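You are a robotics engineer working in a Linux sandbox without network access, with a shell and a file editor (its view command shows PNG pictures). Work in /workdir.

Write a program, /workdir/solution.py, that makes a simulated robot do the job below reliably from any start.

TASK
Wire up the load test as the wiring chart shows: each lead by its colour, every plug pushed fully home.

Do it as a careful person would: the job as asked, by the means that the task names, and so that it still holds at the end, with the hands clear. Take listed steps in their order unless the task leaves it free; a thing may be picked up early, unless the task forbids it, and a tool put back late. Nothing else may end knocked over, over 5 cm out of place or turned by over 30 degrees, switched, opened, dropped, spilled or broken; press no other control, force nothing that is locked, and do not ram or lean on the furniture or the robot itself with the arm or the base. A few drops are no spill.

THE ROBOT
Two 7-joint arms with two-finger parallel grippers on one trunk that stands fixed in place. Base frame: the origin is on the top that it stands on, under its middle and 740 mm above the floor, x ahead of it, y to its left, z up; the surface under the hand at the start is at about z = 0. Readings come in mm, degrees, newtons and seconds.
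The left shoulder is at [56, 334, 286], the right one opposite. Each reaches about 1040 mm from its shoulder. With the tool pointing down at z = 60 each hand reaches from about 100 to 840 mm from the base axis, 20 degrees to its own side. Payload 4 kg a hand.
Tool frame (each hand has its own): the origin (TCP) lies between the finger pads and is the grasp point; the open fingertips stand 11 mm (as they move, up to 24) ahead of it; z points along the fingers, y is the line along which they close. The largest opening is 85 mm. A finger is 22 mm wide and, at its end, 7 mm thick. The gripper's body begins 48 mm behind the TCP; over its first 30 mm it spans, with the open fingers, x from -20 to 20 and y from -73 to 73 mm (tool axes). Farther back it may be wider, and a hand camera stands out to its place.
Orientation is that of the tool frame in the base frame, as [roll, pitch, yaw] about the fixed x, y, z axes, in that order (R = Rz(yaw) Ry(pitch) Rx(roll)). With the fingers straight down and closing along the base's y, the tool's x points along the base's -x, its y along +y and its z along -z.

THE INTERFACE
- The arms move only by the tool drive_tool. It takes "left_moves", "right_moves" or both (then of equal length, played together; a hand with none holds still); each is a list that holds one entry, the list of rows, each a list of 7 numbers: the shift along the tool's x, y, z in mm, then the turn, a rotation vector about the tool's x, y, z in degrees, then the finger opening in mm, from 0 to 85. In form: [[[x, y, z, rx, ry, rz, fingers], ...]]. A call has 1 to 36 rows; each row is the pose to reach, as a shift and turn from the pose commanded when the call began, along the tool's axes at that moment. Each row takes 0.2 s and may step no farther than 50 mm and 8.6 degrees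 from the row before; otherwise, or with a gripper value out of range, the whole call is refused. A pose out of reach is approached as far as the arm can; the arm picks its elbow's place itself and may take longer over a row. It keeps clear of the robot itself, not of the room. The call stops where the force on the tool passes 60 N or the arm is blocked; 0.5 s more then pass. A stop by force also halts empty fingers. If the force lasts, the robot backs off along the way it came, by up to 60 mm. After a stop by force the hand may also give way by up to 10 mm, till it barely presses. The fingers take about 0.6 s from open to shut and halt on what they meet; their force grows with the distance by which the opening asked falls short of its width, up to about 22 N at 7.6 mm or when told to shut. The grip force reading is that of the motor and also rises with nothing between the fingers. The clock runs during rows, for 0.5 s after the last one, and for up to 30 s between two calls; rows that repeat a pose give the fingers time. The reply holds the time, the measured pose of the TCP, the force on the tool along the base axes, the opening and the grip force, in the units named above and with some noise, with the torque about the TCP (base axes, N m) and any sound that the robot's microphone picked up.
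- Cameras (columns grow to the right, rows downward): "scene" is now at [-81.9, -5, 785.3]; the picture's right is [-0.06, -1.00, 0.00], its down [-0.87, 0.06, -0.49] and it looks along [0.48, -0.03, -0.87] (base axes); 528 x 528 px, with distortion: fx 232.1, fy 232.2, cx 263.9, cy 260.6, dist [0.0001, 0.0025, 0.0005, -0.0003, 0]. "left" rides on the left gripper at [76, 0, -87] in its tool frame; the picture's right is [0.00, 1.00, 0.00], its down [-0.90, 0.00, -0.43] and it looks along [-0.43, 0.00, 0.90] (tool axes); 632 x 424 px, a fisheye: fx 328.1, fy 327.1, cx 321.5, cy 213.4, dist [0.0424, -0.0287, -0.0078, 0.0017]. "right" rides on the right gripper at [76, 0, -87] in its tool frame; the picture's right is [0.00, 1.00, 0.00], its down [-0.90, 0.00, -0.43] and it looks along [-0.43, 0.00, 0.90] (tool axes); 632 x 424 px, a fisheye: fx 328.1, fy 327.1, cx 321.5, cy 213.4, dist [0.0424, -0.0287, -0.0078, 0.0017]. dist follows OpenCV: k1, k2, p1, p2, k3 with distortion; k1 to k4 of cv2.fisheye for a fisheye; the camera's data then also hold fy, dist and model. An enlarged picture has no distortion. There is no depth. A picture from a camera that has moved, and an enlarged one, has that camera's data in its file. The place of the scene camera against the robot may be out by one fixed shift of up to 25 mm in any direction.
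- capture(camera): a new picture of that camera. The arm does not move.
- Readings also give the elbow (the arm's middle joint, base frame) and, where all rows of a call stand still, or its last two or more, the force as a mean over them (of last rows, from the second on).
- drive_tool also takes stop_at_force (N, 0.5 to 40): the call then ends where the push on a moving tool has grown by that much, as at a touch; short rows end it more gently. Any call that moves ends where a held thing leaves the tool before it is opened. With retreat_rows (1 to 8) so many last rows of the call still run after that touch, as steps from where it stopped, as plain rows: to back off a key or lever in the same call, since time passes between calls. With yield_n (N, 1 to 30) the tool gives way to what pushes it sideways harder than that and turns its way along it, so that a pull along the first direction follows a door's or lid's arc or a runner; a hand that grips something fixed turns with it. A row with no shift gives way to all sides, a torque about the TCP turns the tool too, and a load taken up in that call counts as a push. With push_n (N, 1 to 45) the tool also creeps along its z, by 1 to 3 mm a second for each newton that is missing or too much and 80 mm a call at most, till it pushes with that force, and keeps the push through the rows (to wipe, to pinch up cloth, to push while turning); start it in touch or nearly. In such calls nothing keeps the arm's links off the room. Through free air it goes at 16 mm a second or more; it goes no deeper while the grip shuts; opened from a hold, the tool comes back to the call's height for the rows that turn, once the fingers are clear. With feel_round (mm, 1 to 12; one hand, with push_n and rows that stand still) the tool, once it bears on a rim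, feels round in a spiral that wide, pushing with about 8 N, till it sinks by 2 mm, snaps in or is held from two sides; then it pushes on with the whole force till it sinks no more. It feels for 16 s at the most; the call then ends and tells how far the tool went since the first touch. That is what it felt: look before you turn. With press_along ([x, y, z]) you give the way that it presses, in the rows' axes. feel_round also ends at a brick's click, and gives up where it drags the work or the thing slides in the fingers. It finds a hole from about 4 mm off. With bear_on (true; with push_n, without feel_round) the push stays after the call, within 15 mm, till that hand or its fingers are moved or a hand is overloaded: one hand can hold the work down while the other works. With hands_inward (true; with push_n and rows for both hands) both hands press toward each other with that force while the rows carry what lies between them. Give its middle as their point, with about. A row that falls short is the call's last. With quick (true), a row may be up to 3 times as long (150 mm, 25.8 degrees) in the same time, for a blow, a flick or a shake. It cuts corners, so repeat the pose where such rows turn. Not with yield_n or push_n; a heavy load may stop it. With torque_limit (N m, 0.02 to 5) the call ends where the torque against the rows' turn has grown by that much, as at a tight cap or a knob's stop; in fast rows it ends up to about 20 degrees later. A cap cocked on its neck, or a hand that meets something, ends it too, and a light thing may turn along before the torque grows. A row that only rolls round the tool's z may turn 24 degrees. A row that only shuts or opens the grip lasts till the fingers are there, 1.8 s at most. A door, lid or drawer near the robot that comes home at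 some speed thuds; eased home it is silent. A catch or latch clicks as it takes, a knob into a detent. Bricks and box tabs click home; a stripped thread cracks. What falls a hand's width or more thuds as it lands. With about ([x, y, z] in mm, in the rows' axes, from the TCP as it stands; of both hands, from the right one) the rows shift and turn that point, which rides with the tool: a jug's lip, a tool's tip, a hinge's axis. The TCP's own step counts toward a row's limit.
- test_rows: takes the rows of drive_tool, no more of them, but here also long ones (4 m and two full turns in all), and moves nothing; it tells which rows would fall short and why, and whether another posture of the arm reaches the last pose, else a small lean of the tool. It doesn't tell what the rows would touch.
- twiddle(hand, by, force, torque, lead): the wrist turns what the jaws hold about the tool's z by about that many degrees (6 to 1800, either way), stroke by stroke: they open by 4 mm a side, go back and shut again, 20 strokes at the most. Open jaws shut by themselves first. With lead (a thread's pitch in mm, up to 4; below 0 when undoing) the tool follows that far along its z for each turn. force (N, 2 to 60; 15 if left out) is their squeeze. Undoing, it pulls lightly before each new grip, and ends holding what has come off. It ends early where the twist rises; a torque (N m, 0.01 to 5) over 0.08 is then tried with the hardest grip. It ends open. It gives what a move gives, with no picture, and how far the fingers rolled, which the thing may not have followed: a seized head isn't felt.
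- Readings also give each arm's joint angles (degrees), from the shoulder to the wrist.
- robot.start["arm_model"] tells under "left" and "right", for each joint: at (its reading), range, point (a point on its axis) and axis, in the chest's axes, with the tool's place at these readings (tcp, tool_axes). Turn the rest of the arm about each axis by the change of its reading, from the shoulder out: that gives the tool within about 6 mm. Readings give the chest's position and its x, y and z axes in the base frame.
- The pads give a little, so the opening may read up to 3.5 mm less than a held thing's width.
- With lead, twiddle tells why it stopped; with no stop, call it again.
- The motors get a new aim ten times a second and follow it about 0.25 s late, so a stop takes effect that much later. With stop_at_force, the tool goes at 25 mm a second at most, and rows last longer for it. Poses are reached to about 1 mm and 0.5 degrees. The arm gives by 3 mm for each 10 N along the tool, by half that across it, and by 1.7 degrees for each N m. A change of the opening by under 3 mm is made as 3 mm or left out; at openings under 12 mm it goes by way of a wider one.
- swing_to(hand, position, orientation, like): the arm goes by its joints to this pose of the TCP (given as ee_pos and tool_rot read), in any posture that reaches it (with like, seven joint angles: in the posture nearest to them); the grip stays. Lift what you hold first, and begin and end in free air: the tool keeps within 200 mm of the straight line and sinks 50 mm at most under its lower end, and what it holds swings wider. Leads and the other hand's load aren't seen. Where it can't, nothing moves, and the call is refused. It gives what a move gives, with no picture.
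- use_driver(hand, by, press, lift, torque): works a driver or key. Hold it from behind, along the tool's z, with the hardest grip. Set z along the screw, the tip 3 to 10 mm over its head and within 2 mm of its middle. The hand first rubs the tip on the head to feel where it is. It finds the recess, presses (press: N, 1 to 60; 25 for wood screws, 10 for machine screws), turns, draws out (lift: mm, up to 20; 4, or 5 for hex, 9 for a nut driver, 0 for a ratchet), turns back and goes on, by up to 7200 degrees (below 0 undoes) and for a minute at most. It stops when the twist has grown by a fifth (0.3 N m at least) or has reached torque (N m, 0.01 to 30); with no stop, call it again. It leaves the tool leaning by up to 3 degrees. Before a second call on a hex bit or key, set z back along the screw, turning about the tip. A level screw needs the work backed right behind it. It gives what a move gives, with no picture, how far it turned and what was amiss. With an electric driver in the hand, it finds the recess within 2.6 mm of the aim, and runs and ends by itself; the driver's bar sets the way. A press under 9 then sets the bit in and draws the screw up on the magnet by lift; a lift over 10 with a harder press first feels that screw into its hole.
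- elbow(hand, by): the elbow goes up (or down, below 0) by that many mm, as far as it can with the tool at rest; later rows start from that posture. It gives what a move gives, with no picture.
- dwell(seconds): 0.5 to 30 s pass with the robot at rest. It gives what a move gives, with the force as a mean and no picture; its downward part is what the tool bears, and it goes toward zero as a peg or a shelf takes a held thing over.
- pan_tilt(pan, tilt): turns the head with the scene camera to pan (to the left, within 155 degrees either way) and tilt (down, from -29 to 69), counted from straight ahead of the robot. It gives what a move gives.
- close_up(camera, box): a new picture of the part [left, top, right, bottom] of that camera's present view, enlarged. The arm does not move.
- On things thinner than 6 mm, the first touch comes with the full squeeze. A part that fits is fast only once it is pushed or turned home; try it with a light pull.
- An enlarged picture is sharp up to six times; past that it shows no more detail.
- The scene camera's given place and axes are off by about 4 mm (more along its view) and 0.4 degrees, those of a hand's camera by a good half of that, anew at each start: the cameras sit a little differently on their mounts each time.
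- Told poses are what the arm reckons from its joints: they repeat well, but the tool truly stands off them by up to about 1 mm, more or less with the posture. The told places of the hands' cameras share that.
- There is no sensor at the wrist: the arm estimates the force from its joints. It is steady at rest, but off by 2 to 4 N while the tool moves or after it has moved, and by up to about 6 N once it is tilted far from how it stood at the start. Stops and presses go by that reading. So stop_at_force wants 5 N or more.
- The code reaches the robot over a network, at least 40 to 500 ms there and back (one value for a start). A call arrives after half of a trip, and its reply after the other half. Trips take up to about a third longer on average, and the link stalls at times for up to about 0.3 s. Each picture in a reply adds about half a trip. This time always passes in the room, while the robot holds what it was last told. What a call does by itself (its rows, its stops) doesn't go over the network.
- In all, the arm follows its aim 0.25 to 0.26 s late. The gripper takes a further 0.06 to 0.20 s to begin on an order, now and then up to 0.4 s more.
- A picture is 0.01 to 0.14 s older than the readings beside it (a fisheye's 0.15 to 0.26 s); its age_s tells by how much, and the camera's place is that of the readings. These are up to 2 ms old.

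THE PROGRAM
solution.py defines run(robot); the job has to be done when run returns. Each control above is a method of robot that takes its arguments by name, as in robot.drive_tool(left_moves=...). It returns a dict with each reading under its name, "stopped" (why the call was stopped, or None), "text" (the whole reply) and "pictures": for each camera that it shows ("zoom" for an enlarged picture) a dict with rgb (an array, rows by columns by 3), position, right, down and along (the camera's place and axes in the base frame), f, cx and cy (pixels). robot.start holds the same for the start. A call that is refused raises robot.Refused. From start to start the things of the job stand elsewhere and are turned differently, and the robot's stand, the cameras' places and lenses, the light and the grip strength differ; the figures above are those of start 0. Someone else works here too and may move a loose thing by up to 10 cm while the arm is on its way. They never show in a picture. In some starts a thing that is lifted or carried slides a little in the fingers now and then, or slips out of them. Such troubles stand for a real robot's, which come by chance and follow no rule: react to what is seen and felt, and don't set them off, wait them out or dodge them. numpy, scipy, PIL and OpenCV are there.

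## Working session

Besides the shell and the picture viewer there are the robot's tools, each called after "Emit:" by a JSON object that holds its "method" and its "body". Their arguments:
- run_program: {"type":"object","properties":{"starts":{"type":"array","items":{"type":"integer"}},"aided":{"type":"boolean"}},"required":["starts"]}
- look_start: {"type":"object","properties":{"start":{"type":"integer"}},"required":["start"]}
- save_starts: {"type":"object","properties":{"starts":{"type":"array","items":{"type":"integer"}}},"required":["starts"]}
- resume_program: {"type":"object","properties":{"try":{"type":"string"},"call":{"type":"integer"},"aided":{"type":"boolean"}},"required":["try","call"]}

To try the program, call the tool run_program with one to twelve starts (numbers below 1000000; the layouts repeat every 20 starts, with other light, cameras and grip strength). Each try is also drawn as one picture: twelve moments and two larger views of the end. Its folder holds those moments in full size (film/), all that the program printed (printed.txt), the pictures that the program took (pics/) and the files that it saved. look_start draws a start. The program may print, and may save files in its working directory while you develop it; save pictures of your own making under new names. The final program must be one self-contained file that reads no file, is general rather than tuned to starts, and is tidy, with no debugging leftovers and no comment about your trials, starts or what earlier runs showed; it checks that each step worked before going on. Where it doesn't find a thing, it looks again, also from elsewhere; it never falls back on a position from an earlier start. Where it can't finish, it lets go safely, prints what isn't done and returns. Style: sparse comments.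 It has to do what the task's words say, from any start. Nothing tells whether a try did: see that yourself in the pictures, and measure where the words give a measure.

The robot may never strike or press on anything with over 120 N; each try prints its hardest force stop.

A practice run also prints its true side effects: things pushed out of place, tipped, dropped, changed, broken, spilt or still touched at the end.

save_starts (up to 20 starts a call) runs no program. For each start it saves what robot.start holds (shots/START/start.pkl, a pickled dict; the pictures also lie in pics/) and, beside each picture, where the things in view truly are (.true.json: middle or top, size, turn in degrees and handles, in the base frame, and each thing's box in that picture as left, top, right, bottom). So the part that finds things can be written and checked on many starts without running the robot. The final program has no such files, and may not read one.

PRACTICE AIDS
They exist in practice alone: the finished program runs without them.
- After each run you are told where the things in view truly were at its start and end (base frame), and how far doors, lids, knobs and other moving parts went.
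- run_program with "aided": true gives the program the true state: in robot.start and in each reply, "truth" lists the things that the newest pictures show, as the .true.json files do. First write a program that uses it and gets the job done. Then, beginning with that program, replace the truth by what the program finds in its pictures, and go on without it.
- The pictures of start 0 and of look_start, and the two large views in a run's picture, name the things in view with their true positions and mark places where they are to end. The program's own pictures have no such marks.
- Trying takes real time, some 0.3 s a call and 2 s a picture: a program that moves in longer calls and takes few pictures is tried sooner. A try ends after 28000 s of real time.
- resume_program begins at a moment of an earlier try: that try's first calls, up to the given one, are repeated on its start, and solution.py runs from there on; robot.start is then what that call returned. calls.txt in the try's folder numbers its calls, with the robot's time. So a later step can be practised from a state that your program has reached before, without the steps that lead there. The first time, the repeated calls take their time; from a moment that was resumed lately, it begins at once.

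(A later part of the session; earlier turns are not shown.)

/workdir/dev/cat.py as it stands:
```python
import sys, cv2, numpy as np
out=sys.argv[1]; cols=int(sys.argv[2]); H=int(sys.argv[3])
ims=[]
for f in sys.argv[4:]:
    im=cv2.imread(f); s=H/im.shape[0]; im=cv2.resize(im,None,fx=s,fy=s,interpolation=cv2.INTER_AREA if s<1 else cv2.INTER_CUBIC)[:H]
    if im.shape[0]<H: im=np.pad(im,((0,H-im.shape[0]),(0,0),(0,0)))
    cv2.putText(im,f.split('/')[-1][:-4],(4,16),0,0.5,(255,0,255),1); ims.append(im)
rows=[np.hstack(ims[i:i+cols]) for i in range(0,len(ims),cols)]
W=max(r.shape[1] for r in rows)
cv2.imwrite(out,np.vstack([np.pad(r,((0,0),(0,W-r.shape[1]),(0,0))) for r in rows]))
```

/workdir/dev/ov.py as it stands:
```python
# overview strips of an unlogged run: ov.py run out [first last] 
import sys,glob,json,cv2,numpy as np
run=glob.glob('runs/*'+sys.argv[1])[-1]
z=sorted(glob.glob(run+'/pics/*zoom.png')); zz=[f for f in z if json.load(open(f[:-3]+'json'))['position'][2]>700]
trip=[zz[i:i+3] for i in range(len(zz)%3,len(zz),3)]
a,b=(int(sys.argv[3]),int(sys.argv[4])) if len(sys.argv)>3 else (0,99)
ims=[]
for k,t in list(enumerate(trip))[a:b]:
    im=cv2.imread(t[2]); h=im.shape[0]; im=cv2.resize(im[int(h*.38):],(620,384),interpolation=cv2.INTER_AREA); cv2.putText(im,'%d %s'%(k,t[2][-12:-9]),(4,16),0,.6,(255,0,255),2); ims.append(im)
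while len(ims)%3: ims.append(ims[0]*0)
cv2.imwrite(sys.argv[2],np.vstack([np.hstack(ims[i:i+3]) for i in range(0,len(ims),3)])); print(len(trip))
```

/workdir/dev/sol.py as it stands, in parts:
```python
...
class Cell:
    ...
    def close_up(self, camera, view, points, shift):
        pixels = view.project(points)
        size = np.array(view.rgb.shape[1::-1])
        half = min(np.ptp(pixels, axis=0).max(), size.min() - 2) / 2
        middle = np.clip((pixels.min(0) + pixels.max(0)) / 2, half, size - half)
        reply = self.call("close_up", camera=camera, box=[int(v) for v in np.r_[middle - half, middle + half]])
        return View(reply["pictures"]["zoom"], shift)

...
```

```bash
cd /workdir; cp dev/final_v8.py solution.py; ls runs/033_start245/pics/*zoom.png | tail -4;  python3 dev/cat.py /tmp/c.jpg 3 600 runs/032_start245/pics/170_zoom.png $(ls runs/033_start245/pics/*zoom.png | tail -2); grep -n -A14 "^1[0-9][0-9] " runs/024_start177/log.txt | grep -i -B3 -A3 "gripped" | head -5; grep -i "stop" runs/024_start177/moves.txt | grep -v stop_at_force | cut -c1-400 | head
```

```text
runs/033_start245/pics/175_zoom.png
runs/033_start245/pics/177_zoom.png
79:105 PLAN right (black [177.0 -194.0 6.0] -90.0 0.97) (0 17 2.5 0.50) 1 0 [68.2 -90.4 0.00] slide 0 0.24
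80:108 closely [1.7 3.7 0.00] -2.0 1.0
81:108    err [1.6 1.7 0.00] pitch 0 0
82:111 gripped [-0.04 -0.15 0.03 -0.02 -0.20 0.19] 12.0
83:112 lying 1.5 0.01 0.99
075 185 drive r [142.5 -26.7 27.5] F[0.00 -0.40 -0.70] g10.4 q[ 65  40  -9 114   4  42 -13] el[178 -83 605]  ['stopped in row 1 (right hand): the force on the tool passed its limit at 60 N (the readings are from after the stop); the commanded pose is now the measured one']
```

```bash
cd /workdir; cat > solution.py <<'E'
import numpy as np
def show(tag,r,h):
    print(tag,r["clock"],r[h+"_ee_pos"],r[h+"_tool_rot"],"F",r[h+"_wrist_force"],"gap",r[h+"_finger_gap"],r.get("stopped"))
def run(robot):
    s=robot.start; h="right"
    print(s["text"]); show("start",s,h)
    robot.close_up(camera=h,box=[240,170,400,330])
    r=robot.dwell(seconds=1); show("dwell",r,h); print(r.get("right_mean force"))
E
```

```text
(no output)
```

Emit:
{"method": "resume_program", "body": {"try": "032_start245", "call": 145, "aided": true}}

```text
start 245: the program ran to its end; ended at 376 s after 2 calls; force stops 0; side effects: none; picture: runs/034_start245/film.png
truly, at the start (base frame, mm): red test lead middle [260.0, 137.0, 2.0]; red plug middle [240.0, 351.0, 6.0], turned 79.0 degrees; red plug middle [280.0, -77.0, 6.0], turned 54.0 degrees; black test lead middle [195.0, 97.0, 3.0]; black plug middle [205.0, 308.0, 6.0], turned 176.0 degrees; black plug middle [171.0, -110.0, 6.0], turned -100.0 degrees; yellow test lead middle [193.0, -89.0, 2.0]; yellow plug middle [168.0, 124.0, 6.0], turned 114.0 degrees; yellow plug middle [215.0, -302.0, 6.0], turned 127.0 degrees; green test lead middle [314.0, 59.0, 2.0]; green plug middle [312.0, 274.0, 6.0], turned 51.0 degrees; green plug middle [318.0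, -156.0, 6.0], turned 91.0 degrees; blue test lead middle [207.0, -26.0, 3.0]; blue plug middle [248.0, 184.0, 6.0], turned 167.0 degrees; blue plug middle [168.0, -237.0, 6.0], turned 31.0 degrees; bench supply middle [423.0, 285.0, 58.0], turned -90.0 degrees
truly, at the end (base frame, mm): red test lead middle [246.0, 240.0, 17.0]; red plug middle [358.0, 175.0, 36.0], turned 90.0 degrees; red plug middle [358.0, 310.0, 36.0], turned -108.0 degrees; black test lead middle [194.0, 98.0, 2.0]; black plug middle [206.0, 311.0, 6.0], turned 107.0 degrees; black plug middle [173.0, -115.0, 6.0], turned 89.0 degrees; yellow test lead middle [247.0, 22.0, 17.0]; yellow plug middle [358.0, -53.0, 36.0], turned -13.0 degrees; yellow plug middle [358.0, 73.0, 36.0], turned 168.0 degrees; green test lead middle [314.0, 59.0, 2.0]; green plug middle [312.0, 274.0, 6.0], turned 51.0 degrees; green plug middle [318.0, -156.0, 6.0], turned 91.0 degrees; blue test lead middle [186.0, -24.0, 4.0]; blue plug middle [245.0, 182.0, 6.0], turned 48.0 degrees; blue plug middle [167.0, -236.0, 6.0], turned 82.0 degrees; bench ammeter middle [424.0, -77.0, 50.0], turned -90.0 degrees
clock: 374.1
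left_ee_pos: [420.3, 395.1, 491.9]
left_tool_rot: [180.0, 30.0, -155.1]
left_wrist_force: [-0.8, -1.6, 0.2]
left_torque: [0.26, 0.1, -0.05]
left_finger_gap: 24.0
left_grip_force: 0.1
left_joint angles: [15.1, -12.7, 10.7, 90.8, 16.9, 75.3, 150.5]
left_elbow: [-27.0, 358.9, 697.1]
right_ee_pos: [172.0, -101.1, 29.5]
right_tool_rot: [-179.9, 11.2, 91.6]
right_wrist_force: [-1.1, -2.6, 0.1]
right_torque: [0.38, -0.02, 0.02]
right_finger_gap: 23.5
right_grip_force: 0.0
right_joint angles: [60.2, 34.1, -11.5, 131.9, 23.3, 27.0, -0.6]
right_elbow: [181.9, -129.2, 635.0]
right joints allow a turn about the tool's z of: [250.0, -230.0]
chest position: [0.2, -0.0, 285.9]
chest axes: [[1.0, 0.0, 0.0], [0.0, 1.0, 0.0], [0.0, 0.0, 1.0]]
head pan, tilt: [0.0, 62.0]
start 374.1 [172.0, -101.1, 29.5] [-179.9, 11.2, 91.6] F [-1.1, -2.6, 0.1] gap 23.5 None
dwell 375.8 [172.1, -101.0, 29.7] [-179.9, 11.1, 91.6] F [-1.1, -2.5, -0.1] gap 23.5 None
[-1.11, -2.52, 0.02]
```

```bash
cd /workdir; cp dev/final_v8.py solution.py; ls runs/034_start245/pics/*zoom.png | tail -2;  ls runs/032_start245/pics/1[67]*zoom.png; python3 dev/cat.py /tmp/c.jpg 2 800 $(ls runs/032_start245/pics/1[67]*zoom.png | grep -E "1(69|7[0-2])_" | head -1) $(ls runs/034_start245/pics/*zoom.png | tail -1)
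```

```text
runs/034_start245/pics/174_zoom.png
runs/032_start245/pics/164_zoom.png
runs/032_start245/pics/165_zoom.png
runs/032_start245/pics/166_zoom.png
runs/032_start245/pics/170_zoom.png
runs/032_start245/pics/178_zoom.png
runs/032_start245/pics/179_zoom.png
```

View /tmp/c.jpg

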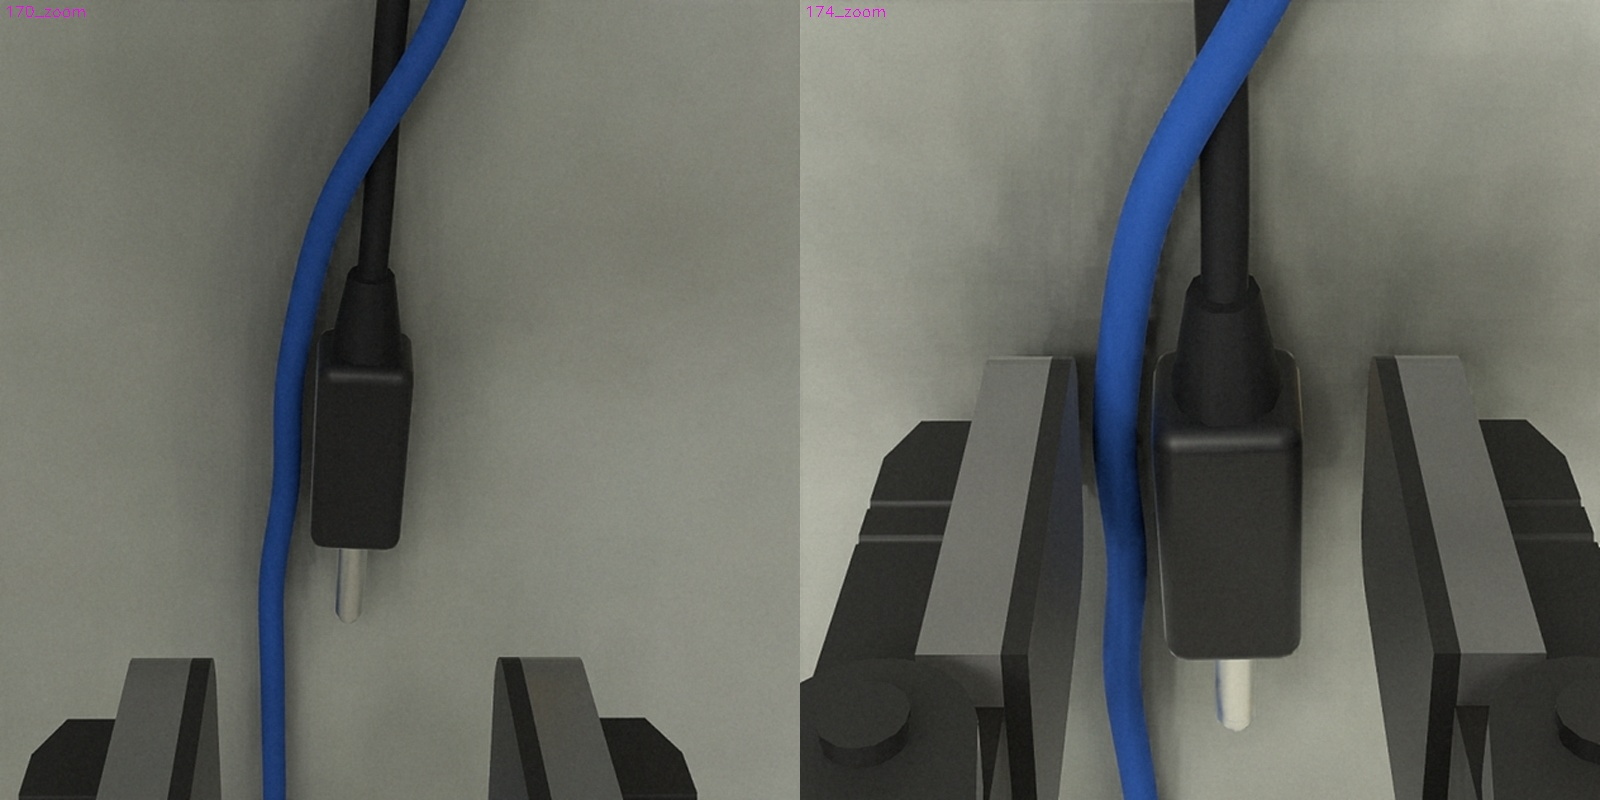

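```bash
cd /workdir; cat > dev/exp6.py <<'E'
import numpy as np
def trial(robot,seq,n=14,seed=0,h="right"):
    rng=np.random.default_rng(seed); pos=np.zeros(3); out=[]
    for k in range(n):
        r=robot.drive_tool(**{h+"_moves":[[[0]*6+[o] for o in seq]]})
        out.append("%.1f/%.1f"%(r[h+"_finger_gap"],r[h+"_wrist_force"][2]))
        if r["stopped"]: out.append(r["stopped"][:90]); break
        robot.drive_tool(**{h+"_moves":[[[0]*6+[23]]*2]})
        new=rng.uniform(-1,1,3)*(1.5,1,1.2)+(0,0,.3); d=new-pos; pos=new
        robot.drive_tool(**{h+"_moves":[[[*map(float,d),0,0,0,23]]*2]})
    print(seq,out,r["clock"])
E
cat > solution.py <<'E'
import sys; sys.path.insert(0,'/workdir/dev')
from exp6 import trial
def run(robot):
    robot.dwell(seconds=.7)
    trial(robot,(0,0))
E
```

```text
(no output)
```

Emit:
{"method": "resume_program", "body": {"try": "032_start245", "call": 145}}

```text
start 245: the program ran to its end; ended at 424 s after 43 calls; force stops 1, the hardest at 60 N; side effects: none; picture: runs/035_start245/film.png
truly, at the start (base frame, mm): red test lead middle [260.0, 137.0, 2.0]; red plug middle [240.0, 351.0, 6.0], turned 79.0 degrees; red plug middle [280.0, -77.0, 6.0], turned 54.0 degrees; black test lead middle [195.0, 97.0, 3.0]; black plug middle [205.0, 308.0, 6.0], turned 176.0 degrees; black plug middle [171.0, -110.0, 6.0], turned -100.0 degrees; yellow test lead middle [193.0, -89.0, 2.0]; yellow plug middle [168.0, 124.0, 6.0], turned 114.0 degrees; yellow plug middle [215.0, -302.0, 6.0], turned 127.0 degrees; green test lead middle [314.0, 59.0, 2.0]; green plug middle [312.0, 274.0, 6.0], turned 51.0 degrees; green plug middle [318.0, -156.0, 6.0], turned 91.0 degrees; blue test lead middle [207.0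, -26.0, 3.0]; blue plug middle [248.0, 184.0, 6.0], turned 167.0 degrees; blue plug middle [168.0, -237.0, 6.0], turned 31.0 degrees; bench supply middle [423.0, 285.0, 58.0], turned -90.0 degrees
truly, at the end (base frame, mm): red test lead middle [248.0, 227.0, 17.0]; red plug middle [358.0, 175.0, 36.0], turned 90.0 degrees; red plug middle [358.0, 310.0, 36.0], turned -107.0 degrees; black test lead middle [194.0, 80.0, 2.0]; black plug middle [220.0, 293.0, 6.0], turned 35.0 degrees; yellow test lead middle [247.0, 16.0, 17.0]; yellow plug middle [358.0, -53.0, 36.0], turned -17.0 degrees; yellow plug middle [358.0, 73.0, 36.0], turned 167.0 degrees; green test lead middle [314.0, 59.0, 2.0]; green plug middle [312.0, 274.0, 6.0], turned 51.0 degrees; green plug middle [318.0, -156.0, 6.0], turned 91.0 degrees; blue test lead middle [190.0, -25.0, 3.0]; blue plug middle [245.0, 182.0, 6.0], turned -60.0 degrees; blue plug middle [161.0, -238.0, 6.0], turned 177.0 degrees; bench ammeter middle [424.0, -77.0, 50.0], turned -90.0 degrees; dummy load middle [423.0, -235.0, 55.0], turned -90.0 degrees
(0, 0) ['12.0/1.9', '12.5/-2.4', '12.0/-2.0', '12.5/-1.9', '12.0/-0.5', '12.5/-2.5', '12.0/0.4', '12.0/-2.1', '12.0/-0.2', '12.5/-2.1', '12.0/-2.1', '12.0/-2.7', '0.0/1.2', '0.0/0.9'] 422.3
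```

```bash
cd /workdir; cat > solution.py <<'E'
import sys; sys.path.insert(0,'/workdir/dev')
from exp6 import trial
def run(robot):
    trial(robot,(20,17,14,11,8,5,0,0))
E
```

```text
(no output)
```

Emit:
{"method": "resume_program", "body": {"try": "032_start245", "call": 145}}

```text
start 245: the program ran to its end; ended at 456 s after 42 calls; force stops 0; side effects: none; picture: runs/036_start245/film.png
truly, at the start (base frame, mm): red test lead middle [260.0, 137.0, 2.0]; red plug middle [240.0, 351.0, 6.0], turned 79.0 degrees; red plug middle [280.0, -77.0, 6.0], turned 54.0 degrees; black test lead middle [195.0, 97.0, 3.0]; black plug middle [205.0, 308.0, 6.0], turned 176.0 degrees; black plug middle [171.0, -110.0, 6.0], turned -100.0 degrees; yellow test lead middle [193.0, -89.0, 2.0]; yellow plug middle [168.0, 124.0, 6.0], turned 114.0 degrees; yellow plug middle [215.0, -302.0, 6.0], turned 127.0 degrees; green test lead middle [314.0, 59.0, 2.0]; green plug middle [312.0, 274.0, 6.0], turned 51.0 degrees; green plug middle [318.0, -156.0, 6.0], turned 91.0 degrees; blue test lead middle [207.0, -26.0, 3.0]; blue plug middle [248.0, 184.0, 6.0], turned 167.0 degrees; blue plug middle [168.0, -237.0, 6.0], turned 31.0 degrees; bench supply middle [423.0, 285.0, 58.0], turned -90.0 degrees
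truly, at the end (base frame, mm): red test lead middle [246.0, 240.0, 17.0]; red plug middle [358.0, 175.0, 36.0], turned 90.0 degrees; red plug middle [358.0, 310.0, 36.0], turned -108.0 degrees; black test lead middle [194.0, 95.0, 2.0]; black plug middle [206.0, 310.0, 6.0], turned 102.0 degrees; black plug middle [175.0, -119.0, 6.0], turned 75.0 degrees; yellow test lead middle [247.0, 20.0, 17.0]; yellow plug middle [358.0, -53.0, 36.0], turned -19.0 degrees; yellow plug middle [358.0, 73.0, 36.0], turned 169.0 degrees; green test lead middle [314.0, 59.0, 2.0]; green plug middle [312.0, 274.0, 6.0], turned 51.0 degrees; green plug middle [318.0, -156.0, 6.0], turned 91.0 degrees; blue test lead middle [185.0, -23.0, 4.0]; blue plug middle [245.0, 182.0, 6.0], turned 54.0 degrees; blue plug middle [161.0, -236.0, 6.0], turned 164.0 degrees; bench ammeter middle [424.0, -77.0, 50.0], turned -90.0 degrees
(20, 17, 14, 11, 8, 5, 0, 0) ['12.5/2.7', '12.5/5.2', '12.5/4.6', '12.0/-1.3', '12.0/-1.4', '12.0/-1.3', '12.0/-2.3', '12.0/-1.6', '12.0/-0.5', '12.0/-1.0', '12.0/-2.7', '12.0/-1.1', '12.0/-1.1', '12.0/-0.1'] 453.3
```

```bash
cd /workdir; cat > dev/exp6.py <<'E'
import numpy as np
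def trial(robot,shut,opn,n=30,seed=0,h="right"):
    rng=np.random.default_rng(seed); pos=np.zeros(3); out=[]
    def go(tag,rows):
        r=robot.drive_tool(**{h+"_moves":[rows]})
        if r["stopped"]: out.append("STOP in "+tag+" "+r["stopped"][50:80]); raise StopIteration
        return r
    try:
        for k in range(n):
            new=rng.uniform(-1,1,3)*(1,.7,1)*(.4 if k==0 else 1)+(0,0,.2*(k>0)); d=new-pos; pos=new
            go("shift",[[*map(float,d),0,0,0,23]]*2)
            r=go("shut",[[0]*6+[o] for o in shut]); out.append("%.1f"%r[h+"_finger_gap"])
            if r[h+"_finger_gap"]<5: break
            go("open",[[0]*6+[o] for o in opn])
    except StopIteration: pass
    print(shut,len(out)," ".join(out))
FAST=(0,0),(23,23); SLOW=(20,17,14,11,8,5,0,0),(5,8,11,14,17,20,23,23)
E
cat > solution.py <<'E'
import sys,os; sys.path.insert(0,'/workdir/dev')
from exp6 import *
def run(robot):
    k=len([d for d in os.listdir('/workdir/runs') if d.endswith('_start245')])
    trial(robot,*(FAST if k%2 else SLOW),seed=k//2)
E
```

```text
(no output)
```

Emit:
{"method": "resume_program", "body": {"try": "032_start245", "call": 145}}

```text
start 245: the program ran to its end; ended at 568 s after 90 calls; force stops 0; side effects: none; picture: runs/037_start245/film.png
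truly, at the start (base frame, mm): red test lead middle [260.0, 137.0, 2.0]; red plug middle [240.0, 351.0, 6.0], turned 79.0 degrees; red plug middle [280.0, -77.0, 6.0], turned 54.0 degrees; black test lead middle [195.0, 97.0, 3.0]; black plug middle [205.0, 308.0, 6.0], turned 176.0 degrees; black plug middle [171.0, -110.0, 6.0], turned -100.0 degrees; yellow test lead middle [193.0, -89.0, 2.0]; yellow plug middle [168.0, 124.0, 6.0], turned 114.0 degrees; yellow plug middle [215.0, -302.0, 6.0], turned 127.0 degrees; green test lead middle [314.0, 59.0, 2.0]; green plug middle [312.0, 274.0, 6.0], turned 51.0 degrees; green plug middle [318.0, -156.0, 6.0], turned 91.0 degrees; blue test lead middle [207.0, -26.0, 3.0]; blue plug middle [248.0, 184.0, 6.0], turned 167.0 degrees; blue plug middle [168.0, -237.0, 6.0], turned 31.0 degrees; bench supply middle [423.0, 285.0, 58.0], turned -90.0 degrees
truly, at the end (base frame, mm): red test lead middle [246.0, 236.0, 17.0]; red plug middle [358.0, 175.0, 36.0], turned 90.0 degrees; red plug middle [358.0, 310.0, 36.0], turned -105.0 degrees; black test lead middle [192.0, 89.0, 2.0]; black plug middle [206.0, 303.0, 6.0], turned 93.0 degrees; black plug middle [174.0, -126.0, 6.0], turned 78.0 degrees; yellow test lead middle [246.0, 17.0, 17.0]; yellow plug middle [358.0, -53.0, 36.0], turned -22.0 degrees; yellow plug middle [358.0, 73.0, 36.0], turned 169.0 degrees; green test lead middle [314.0, 59.0, 2.0]; green plug middle [312.0, 274.0, 6.0], turned 51.0 degrees; green plug middle [318.0, -156.0, 6.0], turned 91.0 degrees; blue test lead middle [188.0, -23.0, 3.0]; blue plug middle [246.0, 184.0, 6.0], turned 87.0 degrees; blue plug middle [157.0, -234.0, 6.0], turned 96.0 degrees; bench ammeter middle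 [424.0, -77.0, 50.0], turned -90.0 degrees
(20, 17, 14, 11, 8, 5, 0, 0) 30 12.7 12.0 12.5 12.0 12.0 12.0 12.0 12.0 12.0 12.0 12.0 12.0 12.0 12.0 12.0 12.0 12.0 12.0 12.0 12.0 12.0 12.0 12.0 12.0 12.0 12.0 12.0 12.0 12.0 12.0
```

Emit:
{"method": "resume_program", "body": {"try": "032_start245", "call": 145}}

```text
start 245: the program ran to its end; ended at 479 s after 90 calls; force stops 0; side effects: none; picture: runs/038_start245/film.png
truly, at the start (base frame, mm): red test lead middle [260.0, 137.0, 2.0]; red plug middle [240.0, 351.0, 6.0], turned 79.0 degrees; red plug middle [280.0, -77.0, 6.0], turned 54.0 degrees; black test lead middle [195.0, 97.0, 3.0]; black plug middle [205.0, 308.0, 6.0], turned 176.0 degrees; black plug middle [171.0, -110.0, 6.0], turned -100.0 degrees; yellow test lead middle [193.0, -89.0, 2.0]; yellow plug middle [168.0, 124.0, 6.0], turned 114.0 degrees; yellow plug middle [215.0, -302.0, 6.0], turned 127.0 degrees; green test lead middle [314.0, 59.0, 2.0]; green plug middle [312.0, 274.0, 6.0], turned 51.0 degrees; green plug middle [318.0, -156.0, 6.0], turned 91.0 degrees; blue test lead middle [207.0, -26.0, 3.0]; blue plug middle [248.0, 184.0, 6.0], turned 167.0 degrees; blue plug middle [168.0, -237.0, 6.0], turned 31.0 degrees; bench supply middle [423.0, 285.0, 58.0], turned -90.0 degrees
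truly, at the end (base frame, mm): red test lead middle [246.0, 238.0, 17.0]; red plug middle [358.0, 175.0, 36.0], turned 90.0 degrees; red plug middle [358.0, 310.0, 36.0], turned -106.0 degrees; black test lead middle [193.0, 92.0, 2.0]; black plug middle [207.0, 306.0, 6.0], turned 108.0 degrees; black plug middle [173.0, -122.0, 6.0], turned 85.0 degrees; yellow test lead middle [247.0, 18.0, 17.0]; yellow plug middle [358.0, -53.0, 36.0], turned -19.0 degrees; yellow plug middle [358.0, 73.0, 36.0], turned 167.0 degrees; green test lead middle [314.0, 59.0, 2.0]; green plug middle [312.0, 274.0, 6.0], turned 51.0 degrees; green plug middle [318.0, -156.0, 6.0], turned 91.0 degrees; blue test lead middle [187.0, -23.0, 4.0]; blue plug middle [246.0, 183.0, 6.0], turned 130.0 degrees; blue plug middle [163.0, -235.0, 6.0], turned -25.0 degrees; bench ammeter middle [424.0, -77.0, 50.0], turned -90.0 degrees
(0, 0) 30 12.0 12.0 12.5 12.5 12.0 12.0 12.0 12.0 12.0 12.5 12.0 12.0 12.0 12.0 12.0 12.0 12.0 12.0 12.0 12.0 12.0 12.0 12.0 12.0 12.0 12.0 12.0 12.0 12.0 12.0
```

Emit:
{"method": "resume_program", "body": {"try": "032_start245", "call": 145}}

```text
start 245: the program ran to its end; ended at 554 s after 90 calls; force stops 0; side effects: none; picture: runs/039_start245/film.png
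truly, at the start (base frame, mm): red test lead middle [260.0, 137.0, 2.0]; red plug middle [240.0, 351.0, 6.0], turned 79.0 degrees; red plug middle [280.0, -77.0, 6.0], turned 54.0 degrees; black test lead middle [195.0, 97.0, 3.0]; black plug middle [205.0, 308.0, 6.0], turned 176.0 degrees; black plug middle [171.0, -110.0, 6.0], turned -100.0 degrees; yellow test lead middle [193.0, -89.0, 2.0]; yellow plug middle [168.0, 124.0, 6.0], turned 114.0 degrees; yellow plug middle [215.0, -302.0, 6.0], turned 127.0 degrees; green test lead middle [314.0, 59.0, 2.0]; green plug middle [312.0, 274.0, 6.0], turned 51.0 degrees; green plug middle [318.0, -156.0, 6.0], turned 91.0 degrees; blue test lead middle [207.0, -26.0, 3.0]; blue plug middle [248.0, 184.0, 6.0], turned 167.0 degrees; blue plug middle [168.0, -237.0, 6.0], turned 31.0 degrees; bench supply middle [423.0, 285.0, 58.0], turned -90.0 degrees
truly, at the end (base frame, mm): red test lead middle [246.0, 238.0, 17.0]; red plug middle [358.0, 175.0, 36.0], turned 90.0 degrees; red plug middle [358.0, 310.0, 36.0], turned -106.0 degrees; black test lead middle [193.0, 93.0, 2.0]; black plug middle [207.0, 308.0, 6.0], turned 117.0 degrees; black plug middle [173.0, -120.0, 6.0], turned 81.0 degrees; yellow test lead middle [247.0, 19.0, 17.0]; yellow plug middle [358.0, -53.0, 36.0], turned -21.0 degrees; yellow plug middle [358.0, 73.0, 36.0], turned 169.0 degrees; green test lead middle [314.0, 59.0, 2.0]; green plug middle [312.0, 274.0, 6.0], turned 51.0 degrees; green plug middle [318.0, -156.0, 6.0], turned 91.0 degrees; blue test lead middle [186.0, -22.0, 3.0]; blue plug middle [246.0, 184.0, 6.0], turned 43.0 degrees; blue plug middle [163.0, -234.0, 6.0], turned 103.0 degrees; bench ammeter middle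 [424.0, -77.0, 50.0], turned -90.0 degrees
(20, 17, 14, 11, 8, 5, 0, 0) 30 12.7 12.0 12.0 12.0 12.0 12.0 12.0 12.0 12.0 12.0 12.0 12.0 12.0 12.0 12.0 12.0 12.0 12.0 12.0 12.0 12.0 12.0 12.0 12.0 12.0 12.0 12.0 12.0 12.0 12.0
```

Emit:
{"method": "resume_program", "body": {"try": "032_start245", "call": 145}}

```text
start 245: the program ran to its end; ended at 479 s after 90 calls; force stops 0; side effects: none; picture: runs/040_start245/film.png
truly, at the start (base frame, mm): red test lead middle [260.0, 137.0, 2.0]; red plug middle [240.0, 351.0, 6.0], turned 79.0 degrees; red plug middle [280.0, -77.0, 6.0], turned 54.0 degrees; black test lead middle [195.0, 97.0, 3.0]; black plug middle [205.0, 308.0, 6.0], turned 176.0 degrees; black plug middle [171.0, -110.0, 6.0], turned -100.0 degrees; yellow test lead middle [193.0, -89.0, 2.0]; yellow plug middle [168.0, 124.0, 6.0], turned 114.0 degrees; yellow plug middle [215.0, -302.0, 6.0], turned 127.0 degrees; green test lead middle [314.0, 59.0, 2.0]; green plug middle [312.0, 274.0, 6.0], turned 51.0 degrees; green plug middle [318.0, -156.0, 6.0], turned 91.0 degrees; blue test lead middle [207.0, -26.0, 3.0]; blue plug middle [248.0, 184.0, 6.0], turned 167.0 degrees; blue plug middle [168.0, -237.0, 6.0], turned 31.0 degrees; bench supply middle [423.0, 285.0, 58.0], turned -90.0 degrees
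truly, at the end (base frame, mm): red test lead middle [246.0, 237.0, 17.0]; red plug middle [358.0, 175.0, 36.0], turned 90.0 degrees; red plug middle [358.0, 310.0, 36.0], turned -105.0 degrees; black test lead middle [193.0, 91.0, 2.0]; black plug middle [208.0, 306.0, 6.0], turned 117.0 degrees; black plug middle [173.0, -123.0, 6.0], turned 84.0 degrees; yellow test lead middle [246.0, 18.0, 17.0]; yellow plug middle [358.0, -53.0, 36.0], turned -19.0 degrees; yellow plug middle [358.0, 73.0, 36.0], turned 167.0 degrees; green test lead middle [314.0, 59.0, 2.0]; green plug middle [312.0, 274.0, 6.0], turned 51.0 degrees; green plug middle [318.0, -156.0, 6.0], turned 91.0 degrees; blue test lead middle [187.0, -22.0, 3.0]; blue plug middle [246.0, 183.0, 6.0], turned 73.0 degrees; blue plug middle [163.0, -234.0, 6.0], turned -27.0 degrees; bench ammeter middle [424.0, -77.0, 50.0], turned -90.0 degrees
(0, 0) 30 12.0 12.0 12.0 12.0 12.0 12.5 12.0 12.0 12.0 12.5 12.0 12.0 12.5 12.5 12.0 12.0 12.0 12.0 12.5 12.0 12.0 12.0 12.0 12.0 12.0 12.0 12.0 12.0 12.0 12.0
```

Emit:
{"method": "resume_program", "body": {"try": "032_start245", "call": 145}}

```text
start 245: the program ran to its end; ended at 562 s after 90 calls; force stops 0; side effects: none; picture: runs/041_start245/film.png
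truly, at the start (base frame, mm): red test lead middle [260.0, 137.0, 2.0]; red plug middle [240.0, 351.0, 6.0], turned 79.0 degrees; red plug middle [280.0, -77.0, 6.0], turned 54.0 degrees; black test lead middle [195.0, 97.0, 3.0]; black plug middle [205.0, 308.0, 6.0], turned 176.0 degrees; black plug middle [171.0, -110.0, 6.0], turned -100.0 degrees; yellow test lead middle [193.0, -89.0, 2.0]; yellow plug middle [168.0, 124.0, 6.0], turned 114.0 degrees; yellow plug middle [215.0, -302.0, 6.0], turned 127.0 degrees; green test lead middle [314.0, 59.0, 2.0]; green plug middle [312.0, 274.0, 6.0], turned 51.0 degrees; green plug middle [318.0, -156.0, 6.0], turned 91.0 degrees; blue test lead middle [207.0, -26.0, 3.0]; blue plug middle [248.0, 184.0, 6.0], turned 167.0 degrees; blue plug middle [168.0, -237.0, 6.0], turned 31.0 degrees; bench supply middle [423.0, 285.0, 58.0], turned -90.0 degrees
truly, at the end (base frame, mm): red test lead middle [246.0, 238.0, 17.0]; red plug middle [358.0, 175.0, 36.0], turned 90.0 degrees; red plug middle [358.0, 310.0, 36.0], turned -105.0 degrees; black test lead middle [193.0, 92.0, 2.0]; black plug middle [206.0, 306.0, 6.0], turned 93.0 degrees; black plug middle [173.0, -122.0, 6.0], turned 75.0 degrees; yellow test lead middle [246.0, 18.0, 17.0]; yellow plug middle [358.0, -53.0, 36.0], turned -23.0 degrees; yellow plug middle [358.0, 73.0, 36.0], turned 169.0 degrees; green test lead middle [314.0, 59.0, 2.0]; green plug middle [312.0, 274.0, 6.0], turned 51.0 degrees; green plug middle [318.0, -156.0, 6.0], turned 91.0 degrees; blue test lead middle [186.0, -21.0, 3.0]; blue plug middle [246.0, 185.0, 6.0], turned 20.0 degrees; blue plug middle [160.0, -232.0, 6.0], turned -21.0 degrees; bench ammeter middle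 [424.0, -77.0, 50.0], turned -90.0 degrees
(20, 17, 14, 11, 8, 5, 0, 0) 30 12.7 12.7 12.0 12.0 12.0 12.0 12.5 12.0 12.0 12.0 12.0 12.0 12.0 12.0 12.0 12.0 12.0 12.0 12.0 12.0 12.0 12.0 12.0 12.0 12.0 12.0 12.0 12.0 12.0 12.0
```

Emit:
{"method": "resume_program", "body": {"try": "032_start245", "call": 145}}

```text
start 245: the program ran to its end; ended at 480 s after 90 calls; force stops 0; side effects: none; picture: runs/042_start245/film.png
truly, at the start (base frame, mm): red test lead middle [260.0, 137.0, 2.0]; red plug middle [240.0, 351.0, 6.0], turned 79.0 degrees; red plug middle [280.0, -77.0, 6.0], turned 54.0 degrees; black test lead middle [195.0, 97.0, 3.0]; black plug middle [205.0, 308.0, 6.0], turned 176.0 degrees; black plug middle [171.0, -110.0, 6.0], turned -100.0 degrees; yellow test lead middle [193.0, -89.0, 2.0]; yellow plug middle [168.0, 124.0, 6.0], turned 114.0 degrees; yellow plug middle [215.0, -302.0, 6.0], turned 127.0 degrees; green test lead middle [314.0, 59.0, 2.0]; green plug middle [312.0, 274.0, 6.0], turned 51.0 degrees; green plug middle [318.0, -156.0, 6.0], turned 91.0 degrees; blue test lead middle [207.0, -26.0, 3.0]; blue plug middle [248.0, 184.0, 6.0], turned 167.0 degrees; blue plug middle [168.0, -237.0, 6.0], turned 31.0 degrees; bench supply middle [423.0, 285.0, 58.0], turned -90.0 degrees
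truly, at the end (base frame, mm): red test lead middle [246.0, 239.0, 17.0]; red plug middle [358.0, 175.0, 36.0], turned 90.0 degrees; red plug middle [358.0, 310.0, 36.0], turned -106.0 degrees; black test lead middle [193.0, 94.0, 2.0]; black plug middle [206.0, 309.0, 6.0], turned 98.0 degrees; black plug middle [173.0, -120.0, 6.0], turned 80.0 degrees; yellow test lead middle [247.0, 21.0, 17.0]; yellow plug middle [358.0, -53.0, 36.0], turned -19.0 degrees; yellow plug middle [358.0, 73.0, 36.0], turned 169.0 degrees; green test lead middle [314.0, 59.0, 2.0]; green plug middle [312.0, 274.0, 6.0], turned 51.0 degrees; green plug middle [318.0, -156.0, 6.0], turned 91.0 degrees; blue test lead middle [186.0, -19.0, 3.0]; blue plug middle [247.0, 186.0, 6.0], turned 19.0 degrees; blue plug middle [162.0, -231.0, 6.0], turned 152.0 degrees; bench ammeter middle [424.0, -77.0, 50.0], turned -90.0 degrees
(0, 0) 30 12.5 12.0 12.5 12.0 12.0 12.0 12.0 12.0 12.0 12.0 12.0 12.0 12.0 12.5 12.5 12.0 12.0 12.0 12.0 12.0 12.0 12.0 12.0 12.0 12.0 12.0 12.0 12.0 12.0 12.0
```

```bash
cd /workdir; cp dev/final_v8.py solution.py; python3 dev/ov.py 032_start240 /tmp/a.jpg 6 18;  python3 dev/ov.py 032_start257 /tmp/b.jpg 9 21; for r in 240 257; do awk '{d=$2-p; p=$2; printf "%s:%s%.1f ", $1, substr($4,1,1), d; if ($4=="swing_to" && d>6) printf "\n"}' runs/032_start$r/calls.txt | tail -6; echo; echo; done
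```

```text
16
19
198:d1.5 199:c0.3 200:d1.6 201:d2.0 202:d1.7 203:d1.9 204:c0.3 205:d21.9 206:d4.3 207:d4.4 208:c0.3 209:d2.0 210:c0.2 211:d1.6 212:d1.2 213:d3.6 214:d3.0 215:d1.3 216:d2.0 217:s2.9 218:c0.3 219:c0.3 220:c0.5 221:s21.0 
222:d1.5 223:c0.3 224:d1.8 225:d2.0 226:d1.5 227:c0.3 228:d3.7 229:d4.9 230:d5.0 231:c0.3 232:d2.1 233:c0.3 234:d1.5 235:d1.2 236:d4.0 237:d3.5 238:d1.4 239:d2.5 240:s4.8 241:c0.2 242:c0.5 243:c0.4 244:s10.2 
245:d1.8 246:d2.5 247:d4.6 248:d1.4 249:d1.6 250:d2.1 251:s4.8 252:c0.3 253:c0.3 254:c0.4 255:s7.7 
256:d1.6 257:d6.5 258:d6.0 259:d1.2 260:d1.5 261:d2.2 262:s4.6 263:c0.2 264:c0.4 265:c0.4 266:s7.6 
267:d1.5 268:c0.3 269:d1.8 270:d2.1 271:d1.4 272:c0.2 273:d11.8 274:d11.7 275:d4.2 276:d3.9 277:c0.3 278:d2.0 279:c0.3 280:d1.5 281:d1.1 282:d3.9 283:d3.4 284:d1.5 285:d2.3 286:s3.7 287:c0.4 288:c0.4 289:c0.3 290:s10.3 
291:d1.5 292:c0.3 293:d1.7 294:d2.2 295:d1.5 296:c0.3 297:d4.8 298:d3.8 299:c0.2 300:d1.8 301:c0.2 302:d1.6 303:d1.2 304:d3.9 305:d3.4 306:d1.3 307:d2.0 308:s3.6 309:c0.2 310:c0.4 311:c0.4 

274:d1.4 275:c0.1 276:d1.6 277:d1.5 278:s5.4 279:c0.1 280:c0.2 281:c0.1 282:s8.2 
283:d1.5 284:c0.1 285:d1.4 286:d1.6 287:s5.4 288:c0.1 289:c0.1 290:c0.1 291:s6.4 
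292:d1.8 293:d2.0 294:d1.2 295:d9.8 296:d1.2 297:d2.0 298:s5.7 299:c0.1 300:c0.1 301:c0.1 302:s15.1 
303:d1.8 304:d1.8 305:d1.6 306:d5.5 307:d7.2 308:d1.6 309:d2.6 310:d2.2 311:s4.1 312:c0.1 313:c0.1 314:c0.1 315:s7.8 
316:d1.4 317:d6.5 318:d5.1 319:d1.0 320:d1.6 321:d1.6 322:s4.8 323:c0.1 324:c0.1 325:c0.1 326:s12.5 
327:d1.4 328:c0.1 329:d1.6 330:d2.0 331:d1.2 332:d1.7 333:c0.1 334:d4.7 335:d6.2 336:c0.0 337:d1.8 338:c0.1 339:d1.3 340:d1.0 341:d3.4 342:d2.5 343:d1.2 344:d1.8 345:s4.0 346:c0.1 347:c0.1 348:c0.1 
```

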